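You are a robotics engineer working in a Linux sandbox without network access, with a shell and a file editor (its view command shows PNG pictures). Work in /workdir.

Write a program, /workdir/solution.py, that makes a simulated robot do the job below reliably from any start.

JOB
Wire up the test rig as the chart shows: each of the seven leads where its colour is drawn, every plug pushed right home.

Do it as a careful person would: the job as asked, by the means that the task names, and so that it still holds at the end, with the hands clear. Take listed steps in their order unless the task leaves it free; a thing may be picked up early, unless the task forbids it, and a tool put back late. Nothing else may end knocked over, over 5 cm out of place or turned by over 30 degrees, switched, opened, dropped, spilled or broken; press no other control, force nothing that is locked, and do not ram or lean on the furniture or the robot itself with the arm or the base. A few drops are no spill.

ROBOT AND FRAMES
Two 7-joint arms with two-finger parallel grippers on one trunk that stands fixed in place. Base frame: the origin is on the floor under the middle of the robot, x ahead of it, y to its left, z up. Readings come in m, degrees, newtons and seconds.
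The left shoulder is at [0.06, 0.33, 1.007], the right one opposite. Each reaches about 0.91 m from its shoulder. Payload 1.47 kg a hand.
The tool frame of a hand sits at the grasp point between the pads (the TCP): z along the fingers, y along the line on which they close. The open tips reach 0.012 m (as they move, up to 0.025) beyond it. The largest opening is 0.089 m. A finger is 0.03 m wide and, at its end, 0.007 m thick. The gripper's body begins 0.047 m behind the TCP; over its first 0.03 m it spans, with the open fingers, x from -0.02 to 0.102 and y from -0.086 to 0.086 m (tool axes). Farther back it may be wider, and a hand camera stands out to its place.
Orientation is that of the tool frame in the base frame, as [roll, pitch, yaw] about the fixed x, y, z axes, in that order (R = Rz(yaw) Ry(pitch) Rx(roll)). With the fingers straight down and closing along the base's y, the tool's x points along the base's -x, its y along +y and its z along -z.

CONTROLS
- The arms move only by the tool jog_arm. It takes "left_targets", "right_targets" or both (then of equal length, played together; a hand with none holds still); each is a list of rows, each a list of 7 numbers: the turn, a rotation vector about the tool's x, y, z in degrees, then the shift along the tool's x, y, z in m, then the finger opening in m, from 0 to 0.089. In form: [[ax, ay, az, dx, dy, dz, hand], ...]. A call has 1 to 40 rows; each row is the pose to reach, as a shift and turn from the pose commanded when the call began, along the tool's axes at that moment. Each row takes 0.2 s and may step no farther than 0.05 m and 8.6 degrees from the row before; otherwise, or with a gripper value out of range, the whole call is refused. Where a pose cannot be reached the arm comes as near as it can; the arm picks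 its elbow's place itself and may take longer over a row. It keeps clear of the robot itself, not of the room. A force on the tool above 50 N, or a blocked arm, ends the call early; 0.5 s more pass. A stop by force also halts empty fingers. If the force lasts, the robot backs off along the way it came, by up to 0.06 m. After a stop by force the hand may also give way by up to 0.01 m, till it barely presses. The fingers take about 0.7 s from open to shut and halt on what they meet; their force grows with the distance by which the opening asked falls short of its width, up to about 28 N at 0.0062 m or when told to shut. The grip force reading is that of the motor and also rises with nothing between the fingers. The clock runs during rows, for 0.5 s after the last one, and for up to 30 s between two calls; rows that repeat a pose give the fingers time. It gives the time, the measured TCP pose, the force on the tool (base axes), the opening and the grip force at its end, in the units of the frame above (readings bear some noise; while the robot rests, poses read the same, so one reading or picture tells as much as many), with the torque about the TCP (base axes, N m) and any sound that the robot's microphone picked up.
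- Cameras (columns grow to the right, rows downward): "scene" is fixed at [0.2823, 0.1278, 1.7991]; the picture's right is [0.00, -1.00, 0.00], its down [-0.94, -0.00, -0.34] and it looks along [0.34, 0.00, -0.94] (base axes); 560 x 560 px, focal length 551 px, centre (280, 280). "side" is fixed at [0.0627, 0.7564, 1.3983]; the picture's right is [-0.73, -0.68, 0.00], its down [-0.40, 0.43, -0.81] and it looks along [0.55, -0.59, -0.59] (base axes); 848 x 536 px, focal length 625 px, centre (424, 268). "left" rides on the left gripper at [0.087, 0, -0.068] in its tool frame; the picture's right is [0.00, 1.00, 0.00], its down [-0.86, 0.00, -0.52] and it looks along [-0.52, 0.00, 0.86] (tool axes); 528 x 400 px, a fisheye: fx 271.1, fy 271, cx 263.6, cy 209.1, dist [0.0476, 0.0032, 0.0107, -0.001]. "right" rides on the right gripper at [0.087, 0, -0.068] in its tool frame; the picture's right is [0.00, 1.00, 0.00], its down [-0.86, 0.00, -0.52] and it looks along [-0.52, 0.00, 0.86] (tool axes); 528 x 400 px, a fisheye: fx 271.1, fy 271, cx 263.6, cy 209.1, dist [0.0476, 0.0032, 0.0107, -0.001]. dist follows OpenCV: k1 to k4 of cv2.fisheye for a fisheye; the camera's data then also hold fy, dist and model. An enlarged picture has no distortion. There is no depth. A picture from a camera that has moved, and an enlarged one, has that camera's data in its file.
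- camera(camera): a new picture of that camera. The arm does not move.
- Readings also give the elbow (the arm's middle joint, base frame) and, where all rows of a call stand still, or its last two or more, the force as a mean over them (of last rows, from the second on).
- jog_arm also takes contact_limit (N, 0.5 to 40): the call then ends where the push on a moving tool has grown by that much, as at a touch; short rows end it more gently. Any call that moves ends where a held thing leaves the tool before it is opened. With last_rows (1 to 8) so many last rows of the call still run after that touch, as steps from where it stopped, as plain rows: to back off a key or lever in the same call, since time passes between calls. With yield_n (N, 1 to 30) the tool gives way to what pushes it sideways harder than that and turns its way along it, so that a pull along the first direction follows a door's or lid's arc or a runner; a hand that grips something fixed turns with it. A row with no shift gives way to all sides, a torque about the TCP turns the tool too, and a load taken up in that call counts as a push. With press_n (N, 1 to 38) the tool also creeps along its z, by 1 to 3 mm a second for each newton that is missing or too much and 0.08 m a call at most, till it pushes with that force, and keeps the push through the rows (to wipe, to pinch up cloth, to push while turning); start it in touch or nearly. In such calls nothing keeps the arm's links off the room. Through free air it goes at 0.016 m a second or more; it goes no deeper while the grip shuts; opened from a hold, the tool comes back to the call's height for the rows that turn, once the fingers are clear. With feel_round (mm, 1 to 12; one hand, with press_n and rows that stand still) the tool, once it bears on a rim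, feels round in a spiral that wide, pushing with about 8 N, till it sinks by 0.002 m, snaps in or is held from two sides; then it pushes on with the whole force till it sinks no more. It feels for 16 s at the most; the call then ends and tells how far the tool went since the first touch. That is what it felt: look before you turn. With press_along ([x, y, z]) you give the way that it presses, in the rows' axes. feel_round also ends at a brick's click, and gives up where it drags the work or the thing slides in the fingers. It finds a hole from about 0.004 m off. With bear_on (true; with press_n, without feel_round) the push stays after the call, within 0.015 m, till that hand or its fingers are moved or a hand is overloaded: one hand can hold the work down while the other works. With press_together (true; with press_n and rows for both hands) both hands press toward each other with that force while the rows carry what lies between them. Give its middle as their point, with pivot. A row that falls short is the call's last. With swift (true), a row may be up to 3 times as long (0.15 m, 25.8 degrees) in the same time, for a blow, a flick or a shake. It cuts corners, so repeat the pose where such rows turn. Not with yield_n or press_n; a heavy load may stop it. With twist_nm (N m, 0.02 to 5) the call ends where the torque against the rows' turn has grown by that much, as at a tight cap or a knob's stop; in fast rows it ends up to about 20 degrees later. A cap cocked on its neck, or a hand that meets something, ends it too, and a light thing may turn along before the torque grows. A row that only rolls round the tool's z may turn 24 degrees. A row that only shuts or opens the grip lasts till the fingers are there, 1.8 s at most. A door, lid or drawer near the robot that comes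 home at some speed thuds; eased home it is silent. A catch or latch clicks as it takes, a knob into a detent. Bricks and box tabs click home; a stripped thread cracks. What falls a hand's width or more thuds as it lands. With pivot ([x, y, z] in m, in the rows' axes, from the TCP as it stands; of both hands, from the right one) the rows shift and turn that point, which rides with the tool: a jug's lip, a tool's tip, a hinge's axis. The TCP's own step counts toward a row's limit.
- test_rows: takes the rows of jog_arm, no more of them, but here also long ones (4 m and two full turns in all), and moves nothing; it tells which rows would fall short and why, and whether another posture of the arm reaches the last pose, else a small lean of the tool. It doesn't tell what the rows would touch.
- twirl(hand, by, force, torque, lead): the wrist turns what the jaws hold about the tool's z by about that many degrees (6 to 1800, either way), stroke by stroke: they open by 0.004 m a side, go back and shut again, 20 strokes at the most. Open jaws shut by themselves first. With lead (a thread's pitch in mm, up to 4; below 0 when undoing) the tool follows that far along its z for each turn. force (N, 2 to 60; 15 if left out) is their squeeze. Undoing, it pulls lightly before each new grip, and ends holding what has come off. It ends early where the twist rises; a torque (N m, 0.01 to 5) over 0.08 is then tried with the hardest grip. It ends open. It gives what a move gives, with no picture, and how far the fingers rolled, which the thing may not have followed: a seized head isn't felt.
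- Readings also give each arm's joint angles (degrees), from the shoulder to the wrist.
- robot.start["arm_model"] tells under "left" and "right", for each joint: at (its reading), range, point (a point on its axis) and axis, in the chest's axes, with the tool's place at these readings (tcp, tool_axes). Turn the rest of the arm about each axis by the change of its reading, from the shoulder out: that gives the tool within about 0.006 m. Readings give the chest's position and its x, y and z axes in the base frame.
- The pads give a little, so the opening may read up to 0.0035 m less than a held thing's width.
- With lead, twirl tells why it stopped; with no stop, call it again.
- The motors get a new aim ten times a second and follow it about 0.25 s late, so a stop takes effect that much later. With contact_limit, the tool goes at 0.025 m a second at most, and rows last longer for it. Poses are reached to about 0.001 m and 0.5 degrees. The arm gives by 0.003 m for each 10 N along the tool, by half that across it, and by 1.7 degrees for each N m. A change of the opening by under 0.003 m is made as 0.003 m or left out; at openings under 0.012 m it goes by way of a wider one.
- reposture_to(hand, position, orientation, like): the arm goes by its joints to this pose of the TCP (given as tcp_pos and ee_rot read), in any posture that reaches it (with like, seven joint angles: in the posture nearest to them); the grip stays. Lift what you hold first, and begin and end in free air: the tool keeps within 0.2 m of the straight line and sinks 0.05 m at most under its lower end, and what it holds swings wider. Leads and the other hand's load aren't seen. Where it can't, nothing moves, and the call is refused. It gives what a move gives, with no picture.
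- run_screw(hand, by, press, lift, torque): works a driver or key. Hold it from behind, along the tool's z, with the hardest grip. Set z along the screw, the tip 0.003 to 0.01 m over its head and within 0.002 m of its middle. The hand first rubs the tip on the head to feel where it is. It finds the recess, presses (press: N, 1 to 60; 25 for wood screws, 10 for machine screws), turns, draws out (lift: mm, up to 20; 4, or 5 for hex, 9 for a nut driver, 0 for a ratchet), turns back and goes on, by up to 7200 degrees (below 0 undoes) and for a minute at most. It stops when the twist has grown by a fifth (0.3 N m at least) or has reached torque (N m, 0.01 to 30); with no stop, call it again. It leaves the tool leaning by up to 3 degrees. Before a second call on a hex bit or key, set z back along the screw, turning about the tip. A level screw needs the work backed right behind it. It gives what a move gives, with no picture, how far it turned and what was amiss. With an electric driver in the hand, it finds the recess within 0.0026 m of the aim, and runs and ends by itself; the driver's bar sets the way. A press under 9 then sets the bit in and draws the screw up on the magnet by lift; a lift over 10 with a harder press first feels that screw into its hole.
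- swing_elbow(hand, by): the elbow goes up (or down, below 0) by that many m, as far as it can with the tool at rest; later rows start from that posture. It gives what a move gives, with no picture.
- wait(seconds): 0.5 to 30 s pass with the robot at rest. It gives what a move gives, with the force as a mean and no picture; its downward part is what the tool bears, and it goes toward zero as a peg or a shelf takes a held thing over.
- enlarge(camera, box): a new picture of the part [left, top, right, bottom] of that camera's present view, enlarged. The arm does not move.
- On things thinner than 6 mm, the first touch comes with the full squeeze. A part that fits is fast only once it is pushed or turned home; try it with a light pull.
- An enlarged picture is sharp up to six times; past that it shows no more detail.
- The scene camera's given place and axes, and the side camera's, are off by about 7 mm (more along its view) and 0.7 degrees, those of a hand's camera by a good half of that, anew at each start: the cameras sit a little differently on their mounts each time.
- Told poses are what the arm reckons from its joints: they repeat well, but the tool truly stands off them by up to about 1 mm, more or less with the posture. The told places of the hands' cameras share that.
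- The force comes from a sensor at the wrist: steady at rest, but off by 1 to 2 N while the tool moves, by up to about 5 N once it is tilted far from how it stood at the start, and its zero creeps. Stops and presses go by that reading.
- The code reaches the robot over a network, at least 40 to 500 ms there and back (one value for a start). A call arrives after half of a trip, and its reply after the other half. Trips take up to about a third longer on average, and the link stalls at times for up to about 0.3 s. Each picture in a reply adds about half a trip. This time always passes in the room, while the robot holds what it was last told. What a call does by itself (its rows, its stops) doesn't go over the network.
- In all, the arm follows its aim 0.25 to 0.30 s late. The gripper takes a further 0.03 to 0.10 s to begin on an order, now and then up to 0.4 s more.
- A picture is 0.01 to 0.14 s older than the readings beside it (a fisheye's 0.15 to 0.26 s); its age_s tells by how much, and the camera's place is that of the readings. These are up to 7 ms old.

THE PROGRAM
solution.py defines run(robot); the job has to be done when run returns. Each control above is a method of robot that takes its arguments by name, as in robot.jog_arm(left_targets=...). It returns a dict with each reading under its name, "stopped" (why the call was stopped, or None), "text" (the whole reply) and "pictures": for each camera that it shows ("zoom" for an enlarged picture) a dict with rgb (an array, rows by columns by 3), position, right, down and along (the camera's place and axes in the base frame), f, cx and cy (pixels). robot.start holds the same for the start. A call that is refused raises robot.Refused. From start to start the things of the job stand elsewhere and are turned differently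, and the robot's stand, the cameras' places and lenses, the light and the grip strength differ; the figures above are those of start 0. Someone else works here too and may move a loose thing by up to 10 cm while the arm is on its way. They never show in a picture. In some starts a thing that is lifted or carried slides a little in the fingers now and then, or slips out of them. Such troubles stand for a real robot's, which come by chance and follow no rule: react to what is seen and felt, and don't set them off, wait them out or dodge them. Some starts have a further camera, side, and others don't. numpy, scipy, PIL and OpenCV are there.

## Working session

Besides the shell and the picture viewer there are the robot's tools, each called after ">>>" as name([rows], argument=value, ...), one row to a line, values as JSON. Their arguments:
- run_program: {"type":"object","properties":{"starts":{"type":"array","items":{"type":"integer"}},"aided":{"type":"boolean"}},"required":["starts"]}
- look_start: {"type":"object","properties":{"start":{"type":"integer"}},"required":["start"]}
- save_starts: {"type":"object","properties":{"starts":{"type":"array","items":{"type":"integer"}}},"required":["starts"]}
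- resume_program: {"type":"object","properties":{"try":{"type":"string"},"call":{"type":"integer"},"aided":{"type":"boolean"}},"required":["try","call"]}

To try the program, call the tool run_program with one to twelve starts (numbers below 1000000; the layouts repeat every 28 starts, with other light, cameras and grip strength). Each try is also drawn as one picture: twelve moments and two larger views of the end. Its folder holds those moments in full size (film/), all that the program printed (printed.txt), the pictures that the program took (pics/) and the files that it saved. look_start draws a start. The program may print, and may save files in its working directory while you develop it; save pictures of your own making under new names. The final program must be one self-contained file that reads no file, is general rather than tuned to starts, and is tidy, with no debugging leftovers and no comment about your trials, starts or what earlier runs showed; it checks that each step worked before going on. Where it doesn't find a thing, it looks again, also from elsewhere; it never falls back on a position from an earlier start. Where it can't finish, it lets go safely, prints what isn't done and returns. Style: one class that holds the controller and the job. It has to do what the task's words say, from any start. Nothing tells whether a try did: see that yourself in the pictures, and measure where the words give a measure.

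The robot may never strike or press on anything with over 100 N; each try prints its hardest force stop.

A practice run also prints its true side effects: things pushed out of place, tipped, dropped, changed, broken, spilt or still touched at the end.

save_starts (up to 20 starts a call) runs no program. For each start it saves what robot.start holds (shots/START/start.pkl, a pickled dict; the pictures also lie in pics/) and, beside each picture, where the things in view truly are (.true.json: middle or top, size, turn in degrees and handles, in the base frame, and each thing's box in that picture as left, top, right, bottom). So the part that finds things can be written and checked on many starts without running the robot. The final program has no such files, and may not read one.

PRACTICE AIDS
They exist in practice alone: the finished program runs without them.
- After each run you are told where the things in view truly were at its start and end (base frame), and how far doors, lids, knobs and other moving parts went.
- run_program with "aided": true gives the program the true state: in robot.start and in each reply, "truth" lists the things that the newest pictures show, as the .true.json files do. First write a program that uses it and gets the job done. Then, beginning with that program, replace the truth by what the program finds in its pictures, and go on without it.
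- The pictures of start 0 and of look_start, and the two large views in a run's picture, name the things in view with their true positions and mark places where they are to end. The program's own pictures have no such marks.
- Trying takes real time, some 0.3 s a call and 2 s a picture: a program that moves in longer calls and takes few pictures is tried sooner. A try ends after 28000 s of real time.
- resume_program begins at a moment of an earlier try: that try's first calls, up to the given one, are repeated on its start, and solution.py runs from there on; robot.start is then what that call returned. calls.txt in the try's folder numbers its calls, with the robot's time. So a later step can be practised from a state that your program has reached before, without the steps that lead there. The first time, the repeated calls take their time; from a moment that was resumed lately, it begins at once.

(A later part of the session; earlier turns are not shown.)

```bash
cd /workdir && sed -n 420,850p dev/main.py
```

```text
            box = [int(v) for v in (*middle - half, *middle + half)]
            picture = self.call("enlarge", camera=hand, box=box)["pictures"]["zoom"]
        return dict(picture, hand=hand, pose=self.pose(hand), gap=self.state[hand + "_finger_gap"])

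    def placed(self, picture, mount=None):
        """A picture with its camera's true place and axes in the rig's frame."""
        mount = self.mount[picture["hand"]] if mount is None else mount
        axes = np.array([picture["right"], picture["down"], picture["along"]])
        position = (picture["position"] + mount[:3] @ axes - self.origin) @ self.axes
        axes = Rotation.from_rotvec(mount[3:]).as_matrix() @ axes @ self.axes
        return dict(picture, position=position, axes=axes)

    def aim(self, hand, target, height, yaws, leans=(18, 8, -4, -16, -28)):
        """Brings the camera that high over a point's level, to see it past the fingers."""
        table, outline = self.obstacles(cables=True), self.outline(OPEN)
        ray = np.array([-np.sin(np.radians(20)), 0, np.cos(np.radians(20))])
        poses = []
        for lean, yaw, more in sorted(product(leans, yaws, (0, 0.05, 0.1)), key=lambda choice: (
                abs(choice[0] - leans[0]) + abs(choice[1] - yaws[0]) / 5 + 250 * choice[2])):
            pose = np.array([0, 0, 0, yaw, lean, 0.0])
            sight = attitude(pose) @ ray
            pose[:3] = target + sight * (height + more) / sight[2] - attitude(pose) @ (CAMERA - TOE)
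            if self.in_reach(hand, pose) and self.clearance(pose, outline, table) > 0.015:
                poses.append(pose)
        for index, pose in enumerate(poses[:2] + poses[:12:2]):
            if index == 2:
                self.rest(hand)
            if self.can_follow(hand, self.route(hand, self.pose(hand), pose, OPEN)):
                self.travel(hand, pose)
                return True
        return False

    # ---------------------------------------------------------------- finding the rig

    @staticmethod
    def drawing(face, x, y):
        """What a face of the rig looks like at a grid of points."""
        x0, x1, y0, y1, _, colour = FACES[face]
        dark, metal, red, wood = (38, 38, 40), (150, 150, 150), (190, 45, 40), (140, 105, 60)
        image = np.full(x.shape + (3,), wood, np.float32)
        image[(x > x0) & (x < x1) & (y > y0) & (y < y1)] = colour
        for name, (owner, sx, sy, kind) in SOCKETS.items():
            if owner != face:
                continue
            radius = np.hypot(x - sx, y - sy)
            if kind == "banana":
                image[(radius > 0.005) & (radius < 0.00875)] = red if name in RED_RINGS else dark
                image[radius < 0.0023] = dark
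            elif kind == "barrel":
                image[radius < 0.0035] = dark
            else:
                deep, wide = (0.0027, 0.0065) if kind == "A" else (0.0017, 0.0046)
                beyond = np.maximum(abs(x - sx) - deep, abs(y - sy) - wide)
                image[beyond < 0.0008] = metal
                image[beyond < 0] = dark
        return image

    def guess_rig(self, pictures):
        """Moves the frame to where the faces match these pictures best."""
        step, reach, best = 0.003, 75, (-np.inf,)
        weights = np.float32([0.12, 1, 1])
        for yaw in range(-16, 17, 4):
            turn = Rotation.from_euler("z", yaw, degrees=True).as_matrix()
            score = 0
            for face, picture in product(("jig", "hub", "supply", "meter"), pictures):
                x0, x1, y0, y1, top, _ = FACES[face]
                x, y = mesh(x0 - 0.012, x1 + 0.012, y0 - 0.012, y1 + 0.012, step)
                pattern = cv2.GaussianBlur(shades(self.drawing(face, x, y)) * weights, (0, 0), 0.8)
                x, y = mesh(x[0, 0] - reach * step, x[-1, 0] + reach * step,
                            y[0, 0] - reach * step, y[0, -1] + reach * step, step)
                image = shades(sample(self.placed(picture), points(x, y, top) @ turn.T)) * weights
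                match = cv2.matchTemplate(image, pattern, cv2.TM_CCOEFF_NORMED)
                score = score + cv2.dilate(match, np.ones((3, 3)))
            if score.max() > best[0]:
                best = score.max(), np.unravel_index(score.argmax(), score.shape), turn
        _, cell, turn = best
        self.axes = self.axes @ turn
        self.origin = self.origin + self.axes @ [*(np.array(cell) - reach) * step, 0]

    def spot_socket(self, picture, name, reach):
        """The pixel at which a socket shows within reach of its expected place, or None."""
        face, sx, sy, _ = SOCKETS[name]
        step = 0.00025
        deep = 0.004 if "phone" in name else 0.011
        pattern = self.drawing(face, *mesh(sx - deep, sx + deep, sy - 0.011, sy + 0.011, step))
        x, y = mesh(-deep - reach, deep + reach, -0.011 - reach, 0.011 + reach, step)
        match = cv2.matchTemplate(sample(picture, points(x, y, 0) + self.sockets[name]),
                                  cv2.GaussianBlur(pattern, (0, 0), 2), cv2.TM_CCOEFF_NORMED)
        if match.max() < 0.7:
            return None
        shift = np.array(np.unravel_index(match.argmax(), match.shape)) * step - reach
        return project(picture, self.sockets[name] + [*shift, 0])

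    def fit_rig(self, pictures, reach):
        """Fits the rig's place and the cameras' mounts to the sockets; tells if they agree."""
        sightings = []
        for picture in pictures:
            placed = self.placed(picture)
            pixels = {name: self.spot_socket(placed, name, reach) for name in SOCKETS}
            pixels = {name: pixel for name, pixel in pixels.items() if pixel is not None}
            if len(pixels) >= 3:
                sightings.append((picture, np.array([self.sockets[name] for name in pixels]),
                                  np.array(list(pixels.values()))))
        if not sightings:
            return False
        origin, axes = self.origin, self.axes

        def misses(values):
            self.origin = origin + values[:3]
            self.axes = axes @ Rotation.from_rotvec(values[3] * UP).as_matrix()
            self.mount = {"left": values[4:10], "right": values[10:]}
            errors = [(project(self.placed(picture), places) - pixels).ravel() / picture["f"] / 0.002
                      for picture, places, pixels in sightings]
            priors = values[4:] / np.tile([0.002] * 3 + [0.004] * 3, 2)
            level = np.full(30, (self.origin[2] - TABLE_HEIGHT) / 0.0015)
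            return np.concatenate([*errors, priors, level])

        guess = np.concatenate([np.zeros(4), self.mount["left"], self.mount["right"]])
        errors = misses(least_squares(misses, guess, loss="soft_l1", x_scale=0.001).x)
        counts = [sum(len(places) for picture, places, _ in sightings if picture["hand"] == hand)
                  for hand in {picture["hand"] for picture in pictures}]
        return min(counts) >= 15 and np.median(abs(errors)) < 1.2

    def survey(self):
        """Finds the rig and calibrates both hand cameras on it."""
        first = [dict(self.lens[hand], hand=hand) for hand in SIDE]
        for hand in SIDE:
            self.rest(hand)
        middle = np.array([0.06, -0.09, 0.05])
        self.guess_rig(first)
        for attempt in range(3):
            pictures = []
            for hand, side in SIDE.items():
                way = self.origin + middle - self.joints[hand][0]
                bearing = np.degrees(np.arctan2(way[1], way[0])) * side
                for yaw, leans in ((-165, (-16, -28)), (-150, (12, 2, -8, -20, -35)), (-110, (8, -4, -16, -28)),
                                   (-75, (-12, -24)), (-35, (18, 8, 30, 42)), (10, (45, 55))):
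                    yaws = [side * (bearing + yaw + 12 * attempt + more) for more in (0, 15, -15)]
                    if self.aim(hand, middle, 0.31, yaws, leans):
                        pictures.append(self.photograph(hand, middle, 0.19))
                self.rest(hand)
            if attempt:
                self.guess_rig(pictures)
            if [self.fit_rig(pictures, reach) for reach in (0.014, 0.006, 0.003)][-1]:
                bare = points(*mesh(-0.135, -0.1, -0.25, 0.07, 0.005), 0)
                for hand in SIDE:
                    rgb = np.vstack([sample(self.placed(picture), bare)
                                     for picture in pictures if picture["hand"] == hand])
                    self.table[hand] = np.median(shades(rgb[rgb.min(-1) > 60]), axis=0)
                return
            self.mount = {hand: np.zeros(6) for hand in SIDE}
        raise RuntimeError("the rig was not found")

    # ---------------------------------------------------------------- finding plugs

    def hidden(self, eye, where, pose, gap):
        """Which of these points the fingers of a hand in that pose hide from an eye."""
        axes = attitude(pose)
        rays = ((where - eye) @ axes).astype(np.float32) + 1e-9
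        eye, hidden = (eye - pose[:3]) @ axes, False
        for box in self.hand_boxes(gap)[:6]:
            one, other = ((side - eye).astype(np.float32) / rays for side in box.T)
            enter, leave = np.minimum(one, other).max(-1), np.maximum(one, other).min(-1)
            hidden = hidden | (np.maximum(enter, 0) < np.minimum(leave, 1))
        return hidden

    def view(self, picture, middle, radius, step):
        """A grid on the ground, and how much each point of it looks like each lead's colour."""
        picture = self.placed(picture)
        x, y = mesh(middle[0] - radius, middle[0] + radius, middle[1] - radius, middle[1] + radius, step)
        ground = self.height(self.ground, x, y)
        where = points(x, y, np.maximum(ground, 0) + 0.008)
        rgb = sample(picture, where)
        shade = shades(rgb)
        shade[..., 1:] = cv2.GaussianBlur(shade[..., 1:], (0, 0), 1.0)
        shown = (rgb.sum(-1) > 0) & (ground >= 0) & (self.height(self.solid, x, y) < ground + 0.05)
        shown &= ~self.hidden(picture["position"], where, picture["pose"], picture["gap"])
        sight = picture["position"] - where
        for rise in np.arange(0.002, 0.15, 0.006):
            back = sight[..., :2] * rise / sight[..., 2:]
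            shown &= self.height(self.ground, x + back[..., 0], y + back[..., 1]) < where[..., 2] + rise
        bare = shown & (ground == 0) & (shade[..., 0] > np.percentile(shade[..., 0], 90) - 0.9)
        table = np.median(shade[bare if bare.sum() > 100 else slice(None)].reshape(-1, 3), axis=0)
        bare &= abs(shade - table)[..., 1:].max(-1) < 0.3
        skip = round(0.004 / step)
        coarse = np.where(bare[..., None], shade, table)[::skip, ::skip]
        shade -= cv2.resize(ndimage.median_filter(coarse, (13, 13, 1), mode="reflect"), x.shape[::-1])
        light, tint = shade[..., 0], shade[..., 1:]
        strength, coolness = np.linalg.norm(tint, axis=-1), tint[..., 1] - tint[..., 0]
        maps = {}
        for colour, wanted in TINTS.items():
            share = tint @ wanted / np.dot(wanted, wanted)
            agreement = share * np.linalg.norm(wanted) / (strength + 1e-6)
            maps[colour] = ramp(share, 0.25, 0.6) * ramp(agreement, 0.82, 0.92)
        plain = ramp(strength, 0.32, 0.22) * (ground < 0.02)
        maps["black"] = plain * ramp(light, -0.35, -0.7) * ramp(coolness, -0.01, 0.07)
        maps["white"] = plain * ramp(coolness, 0.03, 0.085) * ramp(light, -0.15, 0.05)
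        maps["grey"] = (plain * ramp(coolness, 0.045, 0.12)
                        * ramp(light, -0.75, -0.55) * ramp(light, 0.25, 0.12))
        return dict(x=x, y=y, step=step,
                    maps={colour: (like * shown).astype(np.float32) for colour, like in maps.items()})

    @staticmethod
    @lru_cache(None)
    def plug_pattern(kind, yaw, step):
        """Weights that reward a plug's body and tail, and punish its colour all round it."""
        width, _, length, tip = PLUGS[kind]
        grid = points(*mesh(-0.04, 0.04, -0.04, 0.04, step), 0)
        along, across = (grid @ direction for direction in heading(yaw))
        across, end, side = abs(across), length / 2, width / 2

        def patch(back, front, inner, outer):
            inside = (ramp(along - back, -step / 2, step / 2) * ramp(front - along, -step / 2, step / 2)
                      * ramp(outer - across, -step / 2, step / 2) * (across >= inner))
            return inside / inside.sum()

        return (patch(-end, end, 0, side)
                - 0.6 * patch(-end, end, side + 0.0005, side + 0.004)
                - 0.25 * patch(end, end + 0.004, side - 0.002, side + 0.002)
                - 0.2 * patch(-end - 0.005, -end, 0.004, side + 0.002)
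                + 0.25 * patch(-end - 0.016, -end, 0, 0.002)
                - 0.2 * patch(end + tip, end + tip + 0.008, 0, 0.004)).astype(np.float32)

    def detect(self, view, colour, kinds, yaws):
        """The loose plugs of a colour that a view shows, best first."""
        x, y, like = view["x"], view["y"], view["maps"][colour]
        best = np.full(like.shape, -np.inf)
        choice = np.zeros(like.shape, int)
        choices = list(product(kinds, yaws))
        for index, (kind, yaw) in enumerate(choices):
            score = cv2.filter2D(like, -1, self.plug_pattern(kind, yaw, view["step"]),
                                 borderType=cv2.BORDER_CONSTANT)
            choice[score > best] = index
            best = np.maximum(best, score)
        for name in self.filled:
            best[np.hypot(x - self.sockets[name][0], y - self.sockets[name][1]) < 0.02] = -np.inf
        plugs = []
        while len(plugs) < 5 and best.max() > 0.45:
            cell = np.unravel_index(best.argmax(), best.shape)
            kind, yaw = choices[choice[cell]]
            place = np.array([x[cell], y[cell], max(self.height(self.ground, x[cell], y[cell]), 0)])
            plugs.append(dict(colour=colour, kind=kind, place=place, yaw=yaw, score=best[cell], view=view))
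            along, across = ((points(x, y, 0) - place) @ way for way in heading(yaw))
            best[(along > -0.032) & (along < 0.025) & (abs(across) < 0.011)] = -np.inf
        return plugs

    def find_plugs(self, hand, colour, kinds, wanted):
        """Searches the hand's side of the table, then looks at the likeliest plugs from close by.

        Returns the wide view, and the plugs of the wanted kind that a close view shows.
        """
        side, first = SIDE[hand], None
        shapes = [shape for shape in PLUGS if shape.split()[0] in kinds]
        for x, y, yaw in ((0.02, 0.32, -60), (0.05, 0.19, -100), (0.03, 0.03, -30), (0.1, 0.38, 0)):
            target = np.array([x, MIDDLE + side * y, 0])
            if not self.aim(hand, target, 0.33, [side * (yaw + more) for more in (0, 30, -30)]):
                continue
            wide = self.view(self.photograph(hand), target, 0.24, 0.001)
            first = first or wide
            guesses = self.detect(wide, colour, shapes, range(0, 360, 10))
            guesses.sort(key=lambda plug: 0.3 * (plug["place"][2] > 0.02) - plug["score"]
                         - 0.15 * (plug["kind"] == wanted))
            doubtful = []
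            for guess in guesses[:3]:
                plugs = [plug for plug in self.look_closely(hand, shapes, guess)
                         if plug["kind"] == wanted or plug["kind"].endswith("on edge")]
                if plugs and plugs[0]["score"] > 0.85:
                    return first, [plug for plug in plugs if plug["score"] > 0.85]
                doubtful += [plug for plug in plugs if plug["score"] > 0.68]
            if doubtful:
                return first, [max(doubtful, key=lambda plug: plug["score"])]
        return first, []

    def look_closely(self, hand, shapes, guess):
        """The plugs that a close picture shows round the place of a guessed one."""
        side, place = SIDE[hand], guess["place"]
        yaw = np.clip(side * self.hand_yaw(hand, guess["yaw"]), -120, 40)
        if not self.aim(hand, place, 0.2, [side * (yaw + more) for more in (0, -25, 25, -55, 55)]):
            return []
        view = self.view(self.photograph(hand, place, 0.085), place, 0.08, 0.0005)
        return [plug for plug in self.detect(view, guess["colour"], shapes, range(0, 360, 4))
                if np.linalg.norm(plug["place"] - place) < 0.05]

    @staticmethod
    def lookup(view, image, spots):
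        rows, columns = (np.rint((spots[..., axis] - view[name][0, 0]) / view["step"]).astype(int)
                         .clip(0, len(image) - 1) for axis, name in enumerate("xy"))
        return image[rows, columns]

    def litter(self, view, plug):
        """How high cables and plugs, other than this plug, lie at each point of a view."""
        def disc(size):
            return cv2.getStructuringElement(cv2.MORPH_ELLIPSE, (round(size / view["step"] / 2) * 2 + 1,) * 2)

        width, _, length = PLUGS[plug["kind"]][:3]
        along, across = (abs((points(view["x"], view["y"], 0) - plug["place"]) @ way)
                         for way in heading(plug["yaw"]))
        beyond = np.maximum(along - length / 2, across - width / 2)
        own = view["maps"][plug["colour"]] > 0.5
        others = (np.max(list(view["maps"].values()), axis=0) > 0.5) & ~own
        own, others = (cv2.morphologyEx(mask.astype(np.uint8), cv2.MORPH_OPEN, disc(0.002))
                       for mask in (own & (beyond > 0.0015), others))
        thick = cv2.morphologyEx(own | others, cv2.MORPH_OPEN, disc(0.0075))
        crossing = cv2.dilate(others * (beyond < -0.002), disc(0.026)) & others
        return np.maximum((thick | crossing) * 0.012, (own | others) * 0.0045)

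    def clutter(self, view, litter, place, yaw, kind):
        """The mean height of the litter in the room that the fingers need round a lying plug."""
        width, _, length, tip = PLUGS[kind]
        along, across = mesh(-length / 2 - 0.015, length / 2 + tip, -width / 2 - 0.015,
                             width / 2 + 0.015, 0.002)
        forward, sideways = heading(yaw)
        spots = place + along[..., None] * forward + across[..., None] * sideways
        return (self.lookup(view, litter, spots) * ((along > -length / 2) | (abs(across) > 0.007))).mean()

    # ---------------------------------------------------------------- moving a plug that lies badly

    @staticmethod
    def hand_yaw(hand, yaw):
        """The same direction as a yaw within the range of a hand."""
        return SIDE[hand] * ((SIDE[hand] * yaw + 240) % 360 - 240)

    def fits(self, hand, pose, gap, table):
        """Whether the hand can come down into a pose."""
        return (self.in_reach(hand, pose) and self.in_reach(hand, raised(pose, 0.06))
                and self.clearance(raised(pose, 0.002), self.outline(gap), table) > 0)

    def rests_on(self, plug, litter, pose, gap):
        """How far above a pose the fingers would come to rest on litter, and how much they meet."""
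        spots = self.outline(gap, 4, 0.003) @ attitude(pose).T + pose[:3]
        depths = self.lookup(plug["view"], litter, spots) + plug["place"][2] - spots[:, 2]
        return max(depths.max(), 0), (depths > 0.001).sum()

    def steep_grips(self, hand, plug):
        """Costs, poses and openings with which the hand can take a plug from above."""
        width, thickness = PLUGS[plug["kind"]][:2]
        forward, sideways = heading(plug["yaw"])
        table, litter, grips = self.obstacles(), self.litter(plug["view"], plug), []
        for flip, (lean, ahead), roll, shift, (room, aside) in product(
                (0, 180), ((-20, 0.007), (-8, 0.013), (8, 0.017), (20, 0.021), (35, 0.023)),
                (0, -10, 10, -20, 20), (0, 0.007, -0.007),
                ((0.01, 0), (0.01, 0.0025), (0.01, -0.0025), (0.005, 0))):
            yaw, gap = self.hand_yaw(hand, plug["yaw"] + flip), width + room
            place = plug["place"] + shift * forward + aside * sideways - ahead * heading(yaw)[0]
            pose = np.array([*place, yaw, lean, roll])
            pose[2] -= (self.outline(gap) @ attitude(pose)[2]).min()
            height, amount = self.rests_on(plug, litter, pose, gap)
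            higher = height + ((gap + width) / 2 + 0.007) * np.sin(np.radians(abs(roll)))
            if higher < thickness - 0.003 and self.fits(hand, pose, gap, table):
                caught = self.rests_on(plug, litter, pose, width + 0.003)[1]
                grips.append((flip / 300 + abs(lean) / 80 + abs(roll) / 10 + abs(shift) * 70
                              + abs(aside) * 100 + (0.01 - room) * 100 + height * 200
                              + np.sqrt(amount + caught) / 5, pose, gap))
        return sorted(grips, key=lambda grip: grip[0])

    def free_places(self, hand, plug, wide, tether):
        """Costs, places and turns by which a plug would come to lie in the open."""
        side, kind, places = SIDE[hand], plug["kind"], []
        litter = self.litter(wide, plug)
        litter[(wide["maps"][plug["colour"]] > 0.5) & (litter < 0.01)] *= 0.3
        for x, y, turn in product(np.arange(-0.105, 0.06, 0.015), np.arange(0.205, 0.47, 0.015),
                                  (0, -30, 30, -60, 60)):
            place, yaw = np.array([x, MIDDLE + side * y, 0]), plug["yaw"] + turn
            way, tail = place - plug["place"], place - 0.05 * heading(yaw)[0]
            if np.linalg.norm(way) > 0.025:
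                places.append((abs(turn) / 60 + np.linalg.norm(way) * 4 + max(-way @ heading(yaw)[0], 0) * 8
                               + 5000 * self.clutter(wide, litter, place, yaw, kind)
                               + ramp(y, 0.25, 0.2) + 0.4 * ramp(x, -0.085, -0.105) + ramp(x, 0, 0.1)
                               + 15 * max(np.linalg.norm(tail - tether) - 0.24, 0), place, turn))
        table, good = self.obstacles(), []
        for cost, place, turn in sorted(places, key=lambda choice: choice[0]):
            yaw, pull = plug["yaw"] + turn, tether - place
            swing = np.clip(wrapped(np.degrees(np.arctan2(pull[1], pull[0])) - yaw), -30, 30)
            slants = [self.slant_pose(hand, dict(plug, place=place, yaw=yaw + more))
                      for more in (0, -12, 12, swing)]
            if len(good) < 30 and all(self.fits(hand, slant, 0.03, table) for slant in slants):
                good.append((cost, place, turn))
        return good

    def shift(self, hand, plug, wide, tether, tries):
        """Carries a plug to a free place and lays it flat; False if the hand has no way to do so."""
        width, thickness = PLUGS[plug["kind"]][:2]
        table, plans = self.obstacles(), []
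        tilts = (40 * (-1) ** tries, -40 * (-1) ** tries) if width < thickness else (0,)
        for (cost, grip, gap), (more, place, turn), tilt in product(
                self.steep_grips(hand, plug)[:20], self.free_places(hand, plug, wide, tether), tilts):
            spin = Rotation.from_euler("z", turn, degrees=True)
            put = grip + [0, 0, 0, turn, 0, tilt * np.cos(np.radians(grip[3] - plug["yaw"]))]
            put[:3] = place + spin.apply(grip[:3] - plug["place"])
            put[2] = -(self.outline(gap, 4) @ attitude(put)[2]).min()
            if self.fits(hand, put, gap, table):
                plans.append((cost + more + 2 * (tilt != tilts[0]), grip, gap, put, plug["yaw"] + turn))
        plans.sort(key=lambda plan: plan[0])
        for _, grip, gap, put, yaw in plans[:2] + plans[2::max(len(plans) // 8, 1)]:
            if self.can_follow(hand, [raised(grip, 0.06), grip, raised(put, 0.04), put]):
                break
        else:
            return False
        met = self.reach_for(hand, grip, gap, thickness - 0.003)
        if self.fingers(hand, 0) < 0.0025:
            raise RuntimeError("the fingers shut on nothing")
        lead_in = raised(put, 0.02 + met) - [*0.03 * heading(yaw)[0], 0, 0, 0]
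        lift = max(0.025 - self.clearance(pose, self.outline(width), table) + pose[2]
                   for pose in np.linspace(grip, lead_in, 15))
        self.go(hand, *[raised(pose, lift - pose[2]) for pose in (grip, lead_in)], lead_in,
                raised(put, 0.012 + met), step=0.03)
        self.touch_down(hand, put, -0.001)
        self.fingers(hand, width + 0.01)
        clear = self.pose(hand) - [*0.025 * attitude(put)[:, 2], 0, 0, 0]
        self.move(hand, clear, raised(clear, 0.03), step=0.015)
        return True

    def nudge(self, hand, plug):
        """Drags a plug into the open with the shut fingers on its back; False if there is no way to."""
        kind, place = plug["kind"], plug["place"]
        forward, sideways = heading(plug["yaw"])
        table, litter, ways, drags = self.obstacles(), self.litter(plug["view"], plug), [], []
        body = np.array([along * forward + across * sideways
                         for along in (-0.012, 0.012, 0.028) for across in (-0.002, 0.002)])
        for angle in range(-120, 121, 30):
            way = 0.035 * heading(plug["yaw"] + angle)[0]
            x, y, _ = (place + body[:, None] + np.linspace(0.3 * way, way, 5)).T
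            if ((self.height(self.ground, x, y) <= place[2]) & (self.height(self.ground, x, y) >= 0)).all():
                x, y, _ = (place + way + body[:, None] + 0.025 * np.array([sideways, -sideways])).T
                ways.append((abs(angle) / 150 + 3 * (self.height(self.ground, x, y) > 0).mean()
                             + 1000 * self.clutter(plug["view"], litter, place + way, plug["yaw"], kind), way))
        for (cost, way), turn, lean, roll, aside in product(
                ways, (0, 90, 180, 270), (0, -15, 15), (0, -12, 12), (0, 0.35, -0.35, 0.7, -0.7)):
            pose = np.array([0, 0, 0, self.hand_yaw(hand, plug["yaw"] + turn), lean, roll], float)
            spots = self.outline(0) @ attitude(pose).T
            sole = spots[spots[:, 2] < spots[:, 2].min() + 0.0005]
```

```bash
cd /workdir && sed -n 850,1275p dev/main.py
```

```text
            sole = spots[spots[:, 2] < spots[:, 2].min() + 0.0005]
            offset = aside * max(np.ptp(sole @ sideways) / 2, 0.004)
            pose[:3] = place + offset * sideways + PLUGS[kind][1] * UP - sole.mean(0)
            end = pose + [*way, 0, 0, 0]
            if self.fits(hand, pose, 0, table) and self.fits(hand, end, 0, table):
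                drags.append((cost + abs(lean) / 40 + abs(roll) / 20 + abs(aside) + abs(pose[3]) / 500
                              + np.sqrt(self.rests_on(plug, litter, raised(pose, -0.002), 0)[1]) / 3, pose, end))
        for _, pose, end in sorted(drags, key=lambda drag: drag[0])[:30:3]:
            if self.can_follow(hand, [raised(pose, 0.06), pose, end]):
                self.travel(hand, raised(pose, 0.02), 0)
                met = self.touch_down(hand, pose, -0.006)
                self.move(hand, raised(pose, met - 0.0013), raised(end, met - 0.0013), step=0.0015,
                          contact_limit=12)
                self.go(hand, raised(self.pose(hand), 0.05))
                return True
        return False

    # ---------------------------------------------------------------- measuring a plug in the fingers

    @staticmethod
    def silhouette(kind, roll, slope, step):
        """Masks of the body and of the whole of an upright plug, with its tip in their middle."""
        width, thickness, length, tip = PLUGS[kind]
        turn = Rotation.from_euler("z", roll, degrees=True)
        body = turn.apply(list(product((-thickness / 2, thickness / 2), (-width / 2, width / 2),
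                                       (tip, tip + length))))
        rim = np.array([heading(yaw)[0] for yaw in range(0, 360, 30)])
        metal = turn.apply(rim * (*TIPS[kind][::-1], 0) / 2)
        parts = [body, np.vstack([metal + 0.001 * UP, metal + tip * UP]),
                 np.vstack([0.0037 * rim + (tip + length) * UP, 0.0028 * rim + (tip + length + 0.008) * UP])]
        size = np.rint(np.array([0.016, 0.064]) / step).astype(int)
        mask, masks = np.zeros(2 * size + 1, np.uint8), []
        for part in parts:
            flat = (part[:, ::2] - part[:, 1:2] * slope) / step + size
            cv2.fillConvexPoly(mask, cv2.convexHull(np.rint(flat[:, ::-1]).astype(np.int32)), 1)
            masks.append(mask.astype(np.float32))
        return masks[0], masks[-1]

    def fit_held(self, picture, pose, gap, colour, kind, rolls, expected, reach):
        """The score, lean, tip and roll of the plug whose outline fits a picture of the fingers best."""
        step, eye, fits = 0.00025, picture["position"], []
        u, v = mesh(-0.036, 0.022, -reach - 0.013, 0.025, step)
        table, wanted = self.table[picture["hand"]], np.array(TINTS.get(colour, (-0.07, 0.15)))
        for lean in np.arange(expected - 26, min(expected + 15, 80), 2):
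            axes = attitude(pose) @ attitude([0, 0, 0, 0, lean, 0]).T
            plane = pose[:3] + points(u, 0, v) @ axes.T
            sight = (pose[:3] - 0.02 * UP - eye) @ axes
            image = cv2.GaussianBlur(shades(sample(picture, plane)), (0, 0), 1.2)
            near, both = (self.hidden(eye, eye + far * (plane[::4, ::4] - eye), pose, gap).astype(np.uint8)
                          for far in (1, 2))
            disc = np.ones((3, 3), np.uint8)
            blind = cv2.dilate(near, disc) | cv2.morphologyEx(both, cv2.MORPH_GRADIENT, disc)
            shown = 1 - blind.repeat(4, 0).repeat(4, 1)[:len(u), :len(u.T)]
            light, tint = image[..., 0] - table[0], image[..., 1:] - table[1:]
            like = ramp(np.linalg.norm(tint - wanted, axis=-1) / (0.2 + 0.45 * np.linalg.norm(wanted)), 1, 0.5)
            like *= {"black": ramp(light, -0.3, -0.7), "white": ramp(light, -1.05, -0.7)}.get(colour, 1)
            unlike = ((1 - like) * shown).astype(np.float32)
            edges = []
            for axis, window in enumerate(((13, 1), (1, 7))):
                change = np.linalg.norm(cv2.blur(np.gradient(image, axis=axis), window), axis=-1)
                edges.append(((change / (change + 0.012) - 0.4) * shown).astype(np.float32))
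            for roll in rolls:
                body, whole = self.silhouette(kind, roll, sight[::2] / sight[1], step)
                score = sum(cv2.filter2D(edge, -1, np.maximum(*(abs(np.gradient(mask, axis=axis))
                                                                for mask in (body, whole))),
                                         borderType=cv2.BORDER_CONSTANT) for axis, edge in enumerate(edges))
                score -= cv2.filter2D(unlike, -1, body * step / 0.006, borderType=cv2.BORDER_CONSTANT)
                score[(u < -0.016) | (u > 0.002) | (abs(v + reach) > 0.009)] = -np.inf
                cell = np.unravel_index(score.argmax(), score.shape)
                fits.append((score[cell] * step - 0.00015 * abs(lean - expected),
                             lean, np.array([u[cell], 0, v[cell]]), roll))
        return max(fits, key=lambda fit: fit[0])

    def gauge(self, hand, socket, lean, behind):
        """Shows the held plug to the other hand's camera, and tells how it sits in the fingers.

        That is the lean at which it hangs upright, the way from the toe to its tip, and its roll.
        """
        side, kind = SIDE[hand], SOCKETS[socket][3]
        x, y = (0.02, 0.145) if self.tether(socket) else (max(-0.01, 0.49 - self.origin[0]), 0.195)
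        pose = np.array([x, MIDDLE + y * side, 0.215, -12 * side, 55, 0])
        if self.pose(hand)[4] < 0:
            # Tipping the hand over by the joints keeps the wrist from flipping as it straightens.
            self.travel(hand, pose - [0, 0, 0, 0, 50, 0], 0)
            if not self.reposture(hand, pose, LEANING):
                self.reposture(hand, pose, [*self.state[hand + "_joint angles"][:3], *LEANING[3:]])
        if self.pose(hand)[4] < 50 or np.linalg.norm((self.pose(hand) - pose)[:3]) > 0.01:
            self.travel(hand, pose, 0)
        pose, gap = self.pose(hand), self.state[hand + "_finger_gap"]
        rolls = self.rolls(hand, kind)
        if not rolls:
            raise RuntimeError("the plug has slipped")
        picture = self.placed(self.photograph(OTHER[hand], pose[:3] - 0.02 * UP, 0.055))
        return self.fit_held(picture, pose, gap, COLOURS[socket], kind, rolls, lean, behind + PLUGS[kind][3])[1:]

    def rolls(self, hand, kind):
        """How a plug may be rolled between the fingers, going by their opening."""
        width, thickness = PLUGS[kind][:2]
        gap, corner = self.state[hand + "_finger_gap"], np.degrees(np.arctan2(thickness, width))
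        for across, rolls in ((width, [0]), (thickness, [90]), (np.hypot(width, thickness), [corner, -corner])):
            if abs(gap - across) < 0.0012:
                return rolls
        return []

    # ---------------------------------------------------------------- plugging in

    def tether(self, socket):
        """The socket in which the other end of this socket's lead stands, or None."""
        return next((name for name in LEADS[COLOURS[socket]] if name in self.filled), None)

    def slant_pose(self, hand, plug, behind=0.028, slant=SLANTS[0]):
        """The pose that grips a lying plug to push it in, with the toe that far behind its front."""
        toe = plug["place"] + (PLUGS[plug["kind"]][2] / 2 - behind) * heading(plug["yaw"])[0]
        return np.array([*toe, self.hand_yaw(hand, plug["yaw"]), -slant, 0])

    def socket_pose(self, hand, socket, lean, tip, roll, tries=0):
        """The pose in which the tip of a held plug touches a socket, or None if there is no room."""
        width, thickness, _, length = PLUGS[SOCKETS[socket][3]]
        table, outline = self.obstacles(), self.outline(thickness if roll == 90 else width)
        for yaw in (*np.roll((0, 15, -15), tries), 30, -30) if width == thickness else (-roll, 180 - roll):
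            toe = self.sockets[socket] - Rotation.from_euler("z", yaw, degrees=True).apply(tip)
            pose = np.array([*toe, yaw, lean, 0])
            if (abs(yaw) <= 90 and self.in_reach(hand, pose, 0.015)
                    and self.clearance(raised(pose, -0.4 * length), outline, table) > 0):
                return pose
        return None

    def reach_for(self, hand, pose, gap, highest):
        """Lowers the open fingers round a plug; returns how far above the pose they come to rest."""
        self.travel(hand, raised(pose, 0.025), gap)
        met = self.touch_down(hand, pose)
        if met > highest:
            raise RuntimeError("something lies under the fingers")
        return met

    def square_up(self, hand, kind, slant):
        """Grips a plug anew from the side till it no longer jams corner to corner."""
        width = PLUGS[kind][0]
        for roll in (12, -12):
            if len(self.rolls(hand, kind)) < 2:
                return
            askew = slant + [*0.008 * heading(slant[3])[0], 0, 0, roll]
            self.fingers(hand, width + 0.01)
            self.go(hand, raised(slant, 0.007), raised(askew, 0.009))
            self.touch_down(hand, raised(askew, 0.003))
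            self.fingers(hand, self.fingers(hand, 0) + 0.0015)
            self.go(hand, raised(slant, 0.004))
            self.touch_down(hand, slant)
            self.fingers(hand, 0)

    def let_go(self, hand):
        self.fingers(hand, max(self.state[hand + "_finger_gap"], 0.012) + 0.008)
        self.move(hand, raised(self.pose(hand), 0.05))

    def shove(self, hand, *shifts):
        """Shifts the gripping hand on from its last aim; returns the force that it then meets."""
        axes = attitude(self.pose(hand))
        rows = [[0, 0, 0, *(shift @ axes).tolist(), 0] for shift in (*shifts, shifts[-1])]
        self.call("jog_arm", **{hand + "_targets": rows})
        return self.force(hand)

    def force(self, hand):
        return np.array(self.state[hand + "_wrist_force"]) @ self.axes

    def plumb(self, hand):
        """The way to aim for a push straight down, since the arm creeps forward under load."""
        return 0.25 * heading(self.pose(hand)[3])[0] - UP

    def bear_down(self, hand, socket, zero, engaged=False):
        """Pushes harder step by step till the plug snaps in, bears on the rim or is stuck.

        Tells whether it snapped in and gave way as it did; it does not if a cable lies under it.
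        """
        start, home = self.pose(hand)[:3], self.snapped
        leap = 0.0013 if SOCKETS[socket][3] in ("A", "C") else 0.0025
        for _ in range(16):
            force, moved = self.force(hand) - zero, self.pose(hand)[:3] - start
            if force[2] > (19 if (engaged or moved[2] < -0.0007) and not self.snapped else 11.5):
                break
            snapped = self.snapped
            step = 0.0025 * (self.plumb(hand) if force[2] > 1.5 else -UP)
            drift = moved - np.clip(moved, -0.001, 0.001)
            force = self.shove(hand, step + (0.0003 * force - drift) * (1 - UP)) - zero
            if self.snapped and not snapped:
                sunk = moved[2] + start[2] - self.pose(hand)[2]
                home = force[2] < 14.5 or sunk > leap or "phone" in socket
            if moved[2] < -0.022:
                break
        return home

    def ease_off(self, hand):
        self.move(hand, raised(self.pose(hand), -0.003), step=0.001, contact_limit=1)

    def peck(self, hand, socket, mouth, zero):
        """Feels for the hole by setting the tip down here and there, never dragging it, and pushes.

        Returns how deep the plug went, and whether it snapped home.
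        """
        guess = np.median(self.misses[hand], axis=0)
        self.move(hand, raised(mouth, -0.004), step=0.001, contact_limit=2)
        start, plumb = self.pose(hand), self.plumb(hand)
        aim = free = np.zeros(3)
        rim, spacing = start[2], 0.0009 if SOCKETS[socket][3] in ("A", "C") else 0.0016
        spots = [spacing * np.array([x + y % 2 / 2, 0.87 * y, 0]) for x, y in product(range(-4, 5), repeat=2)]
        spots.sort(key=lambda spot: np.hypot(spot[0], 1.2 * spot[1]))
        for index, spot in enumerate(spots[:37 if "phone" in socket else 19]):
            spot = spot + (rim - start[2]) * UP
            way = [spot + 0.003 * plumb, spot + 0.0055 * plumb]
            if index:
                way = [free, free + 0.003 * UP, *[spot + rise * UP for rise in (0.003, 0.002, 0.0007, 0)], *way]
            force = self.shove(hand, *(point - aim for point in way)) - zero
            aim, free, height = way[-1], spot, self.pose(hand)[2]
            if rim - height > 0.0006 or force[2] < 2:
                aside = self.pose(hand)[1] - mouth[1]
                home = self.bear_down(hand, socket, zero)
                depth = rim - self.pose(hand)[2]
                if home:
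                    self.misses[hand].append(guess + (spot[0], aside))
                if self.snapped or height - self.pose(hand)[2] > 0.0007:
                    return depth, home
                self.ease_off(hand)
                aim = free = (self.pose(hand) - start)[:3]
                rim = self.pose(hand)[2]
            elif index:
                rim = max(rim, height)
        return 0, False

    def approach(self, hand, socket, over):
        """Carries a plug to a pose over its socket, with the elbow clear of the robot's body."""
        if socket in LEAD_INS and not self.tether(socket):
            way = [np.array([*place, over[2] + 0.012, 0, 48, 0]) for place in LEAD_INS[socket]]
            self.go(hand, *way, over, step=0.03)
        else:
            self.travel(hand, over, 0)
        if over[0] < 0.05 and self.state[hand + "_elbow"][2] < self.state["chest position"][2] + 0.2:
            self.call("swing_elbow", hand=hand, by=0.2)

    def push_in(self, hand, socket, mouth):
        """Pushes the gripped plug home from over its socket; tells whether it snapped in."""
        place, kind = self.sockets[socket], SOCKETS[socket][3]
        forward, sideways = heading(mouth[3])
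        mouth = mouth + [*np.median(self.misses[hand], axis=0), 0, 0, 0, 0]
        self.approach(hand, socket, raised(mouth, 0.03))
        self.move(hand, raised(mouth, 0.005), step=0.008)
        self.snapped, zero = False, self.force(hand)
        depth, home = self.peck(hand, socket, mouth, zero)
        self.ease_off(hand)
        toe = place - 0.011 * forward + 0.032 * UP + ((self.pose(hand)[:3] - place) @ sideways) * sideways
        firm = np.array([*toe, mouth[3], 60, 0])
        if 0.0025 < depth < PLUGS[kind][3] + 0.004 and not self.snapped:
            self.fingers(hand, self.state[hand + "_finger_gap"] + 0.004)
            self.move(hand, firm, step=0.005)
            self.fingers(hand, 0)
            home = self.bear_down(hand, socket, zero, engaged=True)
            self.ease_off(hand)
        if home:
            self.filled[socket] = firm
        return home

    @staticmethod
    def way_out(pose):
        """Poses that draw the hand off a standing plug and out from under its cable."""
        back = heading(pose[3])[0]
        return [pose + [*out * back + up * UP, 0, lean, 0]
                for out, up, lean in ((0.028, 0.015, -10), (0.065, 0.125, -35))]

    def release(self, hand, pose):
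        self.fingers(hand, max(self.state[hand + "_finger_gap"], 0.008) + 0.007)
        self.move(hand, *self.way_out(pose), step=0.02)

    def deliver(self, hand, socket, slant, behind):
        """Plugs in what the hand holds; if that fails, lays it down in the given pose."""
        trouble = "the plug did not go in"
        try:
            for tries in range(3):
                mouth = self.socket_pose(hand, socket, *self.gauge(hand, socket, 90 + slant[4], behind), tries)
                if mouth is None:
                    raise RuntimeError("the plug sits badly in the fingers")
                if self.push_in(hand, socket, mouth):
                    break
                popped = self.popped
                self.move(hand, raised(self.pose(hand), 0.03), step=0.005)
                self.popped = popped
        except RuntimeError as error:
            trouble = str(error)
        if socket in self.filled:
            self.release(hand, self.filled[socket])
            return
        if self.state[hand + "_finger_gap"] > 0.001:
            self.travel(hand, raised(slant, 0.04) - [*0.02 * heading(slant[3])[0], 0, 0, 0], 0)
            self.go(hand, raised(slant, 0.025))
            self.touch_down(hand, slant)
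        raise RuntimeError(trouble)

    def take(self, hand, plug, socket, tries):
        """Grips a plug where it lies and plugs it in; False if there is no room for that."""
        kind, (_, thickness, _, tip) = SOCKETS[socket][3], PLUGS[plug["kind"]]
        if plug["kind"].split()[0] != kind:
            return False
        roll, gap = 0 if plug["kind"] == kind else 90, PLUGS[kind][0] + 0.01
        litter, lowest = self.litter(plug["view"], plug), PLUGS[kind][1] - 0.007
        flat = kind in ("A", "C") and not roll
        for slant in np.roll(SLANTS, -tries - (flat and "phone" not in socket)):
            # The fingers must end above the socket; they can reach down past the front of a phone.
            behind = 0.03 * np.cos(np.radians(slant)) + (0.0005 if flat else 0.002)
            if flat and "phone" in socket and slant > 20:
                behind = 0.022
            grip = self.slant_pose(hand, plug, behind, slant)
            mouth = self.socket_pose(hand, socket, 90 - slant, [-thickness / 2, 0, -behind - tip], roll)
            if (mouth is not None and self.fits(hand, grip, gap, self.obstacles())
                    and all(self.rests_on(plug, litter, grip, opening)[0] < lowest
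                            for opening in (gap - 0.006, gap + 0.002))
                    and self.can_follow(hand, [raised(grip, 0.06), grip, raised(grip, 0.1)])):
                break
        else:
            return False
        met = self.reach_for(hand, grip, gap, thickness - 0.0055)
        self.fingers(hand, 0)
        self.square_up(hand, kind, raised(grip, met))
        if not self.rolls(hand, kind):
            raise RuntimeError("the fingers do not hold the plug alone")
        self.deliver(hand, socket, grip, behind)
        return True

    def regrip(self, hand, socket):
        """Grips the plug that stands in a socket, or finds that it has gone."""
        pose, kind = self.filled[socket], SOCKETS[socket][3]
        near, far = self.way_out(pose)
        self.rest(hand)
        self.travel(hand, far, PLUGS[kind][0] + 0.01)
        self.go(hand, near, pose, step=0.02)
        if self.fingers(hand, 0) < 0.005:
            del self.filled[socket]
        if not self.rolls(hand, kind):
            self.release(hand, pose)
            raise RuntimeError("no plug was to be gripped in the socket")

    def press_again(self, hand, socket):
        """Makes sure that a plug which may have been pulled loose is home."""
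        self.regrip(hand, socket)
        self.snapped = False
        self.bear_down(hand, socket, self.force(hand), engaged=True)
        self.ease_off(hand)
        self.release(hand, self.filled[socket])

    def lay_anew(self, hand, socket):
        """Pulls a plug, hoists its lead, lays the far end out on the table and plugs it in again."""
        self.regrip(hand, socket)
        side, pose = SIDE[hand], self.filled.pop(socket)
        self.move(hand, raised(pose, 0.03), step=0.005)
        high = self.station(0.53, pose[1] - MIDDLE, 0.5, 0, 60)
        out = np.array([-0.02, MIDDLE + 0.36 * side, 0.5, 0, 30, 0])
        if not self.move(hand, raised(pose, 0.15), high, out, step=0.01, contact_limit=7):
            self.move(hand, raised(out, -0.22), step=0.02)
        self.deliver(hand, socket, np.array([-0.04, MIDDLE + 0.3 * side, 0, -30 * side, -30, 0]), 0.032)

    # ---------------------------------------------------------------- the job

    def attempt(self, hand, what, action, *arguments):
        """Runs a step; where it fails, says so and frees the hand."""
        try:
            return action(hand, *arguments)
        except (RuntimeError, self.robot.Refused) as trouble:
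            print(f"{what}: {trouble}")
            self.let_go(hand)
            return True

    def work_on(self, hand, socket, used):
        """Plugs in a loose end, or moves it if it lies badly; False if it is not to be found or had."""
        self.rest(hand)
        colour, tether = COLOURS[socket], self.sockets[self.tether(socket) or socket]
        kinds = {SOCKETS[name][3] for name in LEADS[colour] if name not in self.filled}
        wide, plugs = self.find_plugs(hand, colour, kinds, SOCKETS[socket][3])
        plugs.sort(key=lambda plug: (plug["kind"] not in kinds, SIDE[hand] * plug["place"][1]))
        means = {"take": lambda plug: self.take(hand, plug, socket, used["take"] - 1),
                 "shift": lambda plug: self.shift(hand, plug, wide, tether, used["shift"]),
                 "nudge": lambda plug: self.nudge(hand, plug)}
        flat = plugs and plugs[0]["kind"] in kinds
        order = ("take", "shift", "nudge") if flat else ("shift", "take", "nudge")
        # An end that lies close to the rig is dealt with before the other end drags it even closer.
        for name, plug in sorted(product(order, plugs), key=lambda choice: (
                used[choice[0]] // 2, abs(choice[1]["place"][1] - MIDDLE) > 0.205)):
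            used[name] += 1
            if means[name](plug):
                return True
            used[name] -= 1
        return False

    def fill(self, hand, socket):
        """Tries one means after another to get the right plug into a socket."""
        colour, tether, used = COLOURS[socket], self.tether(socket), Counter()
        for _ in range(9):
            self.popped = False
            acted = self.attempt(hand, f"{colour} to {socket}", self.work_on, socket, used)
            for name in [name for name in LEADS[colour] if self.popped and name in self.filled]:
                self.attempt(hand, f"{colour} in {name}", self.press_again, name)
            if socket in self.filled or self.tether(socket) != tether:
                return
            if not acted:
                break
        if tether and "phone" not in tether:
            self.attempt(hand, f"{colour} lead", self.lay_anew, tether)

    def wire(self, hand):
        """Fills a hand's sockets in their order, while the other hand's camera looks on."""
        side, rounds = SIDE[hand], Counter()
        self.travel(OTHER[hand], np.array([0, MIDDLE - 0.155 * side, 0.25, 90 * side, 65, 0]))
        while waiting := [name for name in ORDER[hand] if name not in self.filled and rounds[name] < 4]:
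            rounds[waiting[0]] += 1
            self.fill(hand, waiting[0])

    def run(self):
        try:
            self.survey()
            for hand in SIDE:
                self.attempt(hand, f"{hand} side", self.wire)
                for arm in SIDE:
                    self.attempt(arm, "going aside", self.rest)
        except (RuntimeError, self.robot.Refused) as trouble:
            print(f"Stopped: {trouble}")
        missing = [name for name in SOCKETS if name not in self.filled]
        print("Not plugged in: " + ", ".join(missing) if missing else "All leads are plugged in.")


def run(robot):
    Wiring(robot).run()
```

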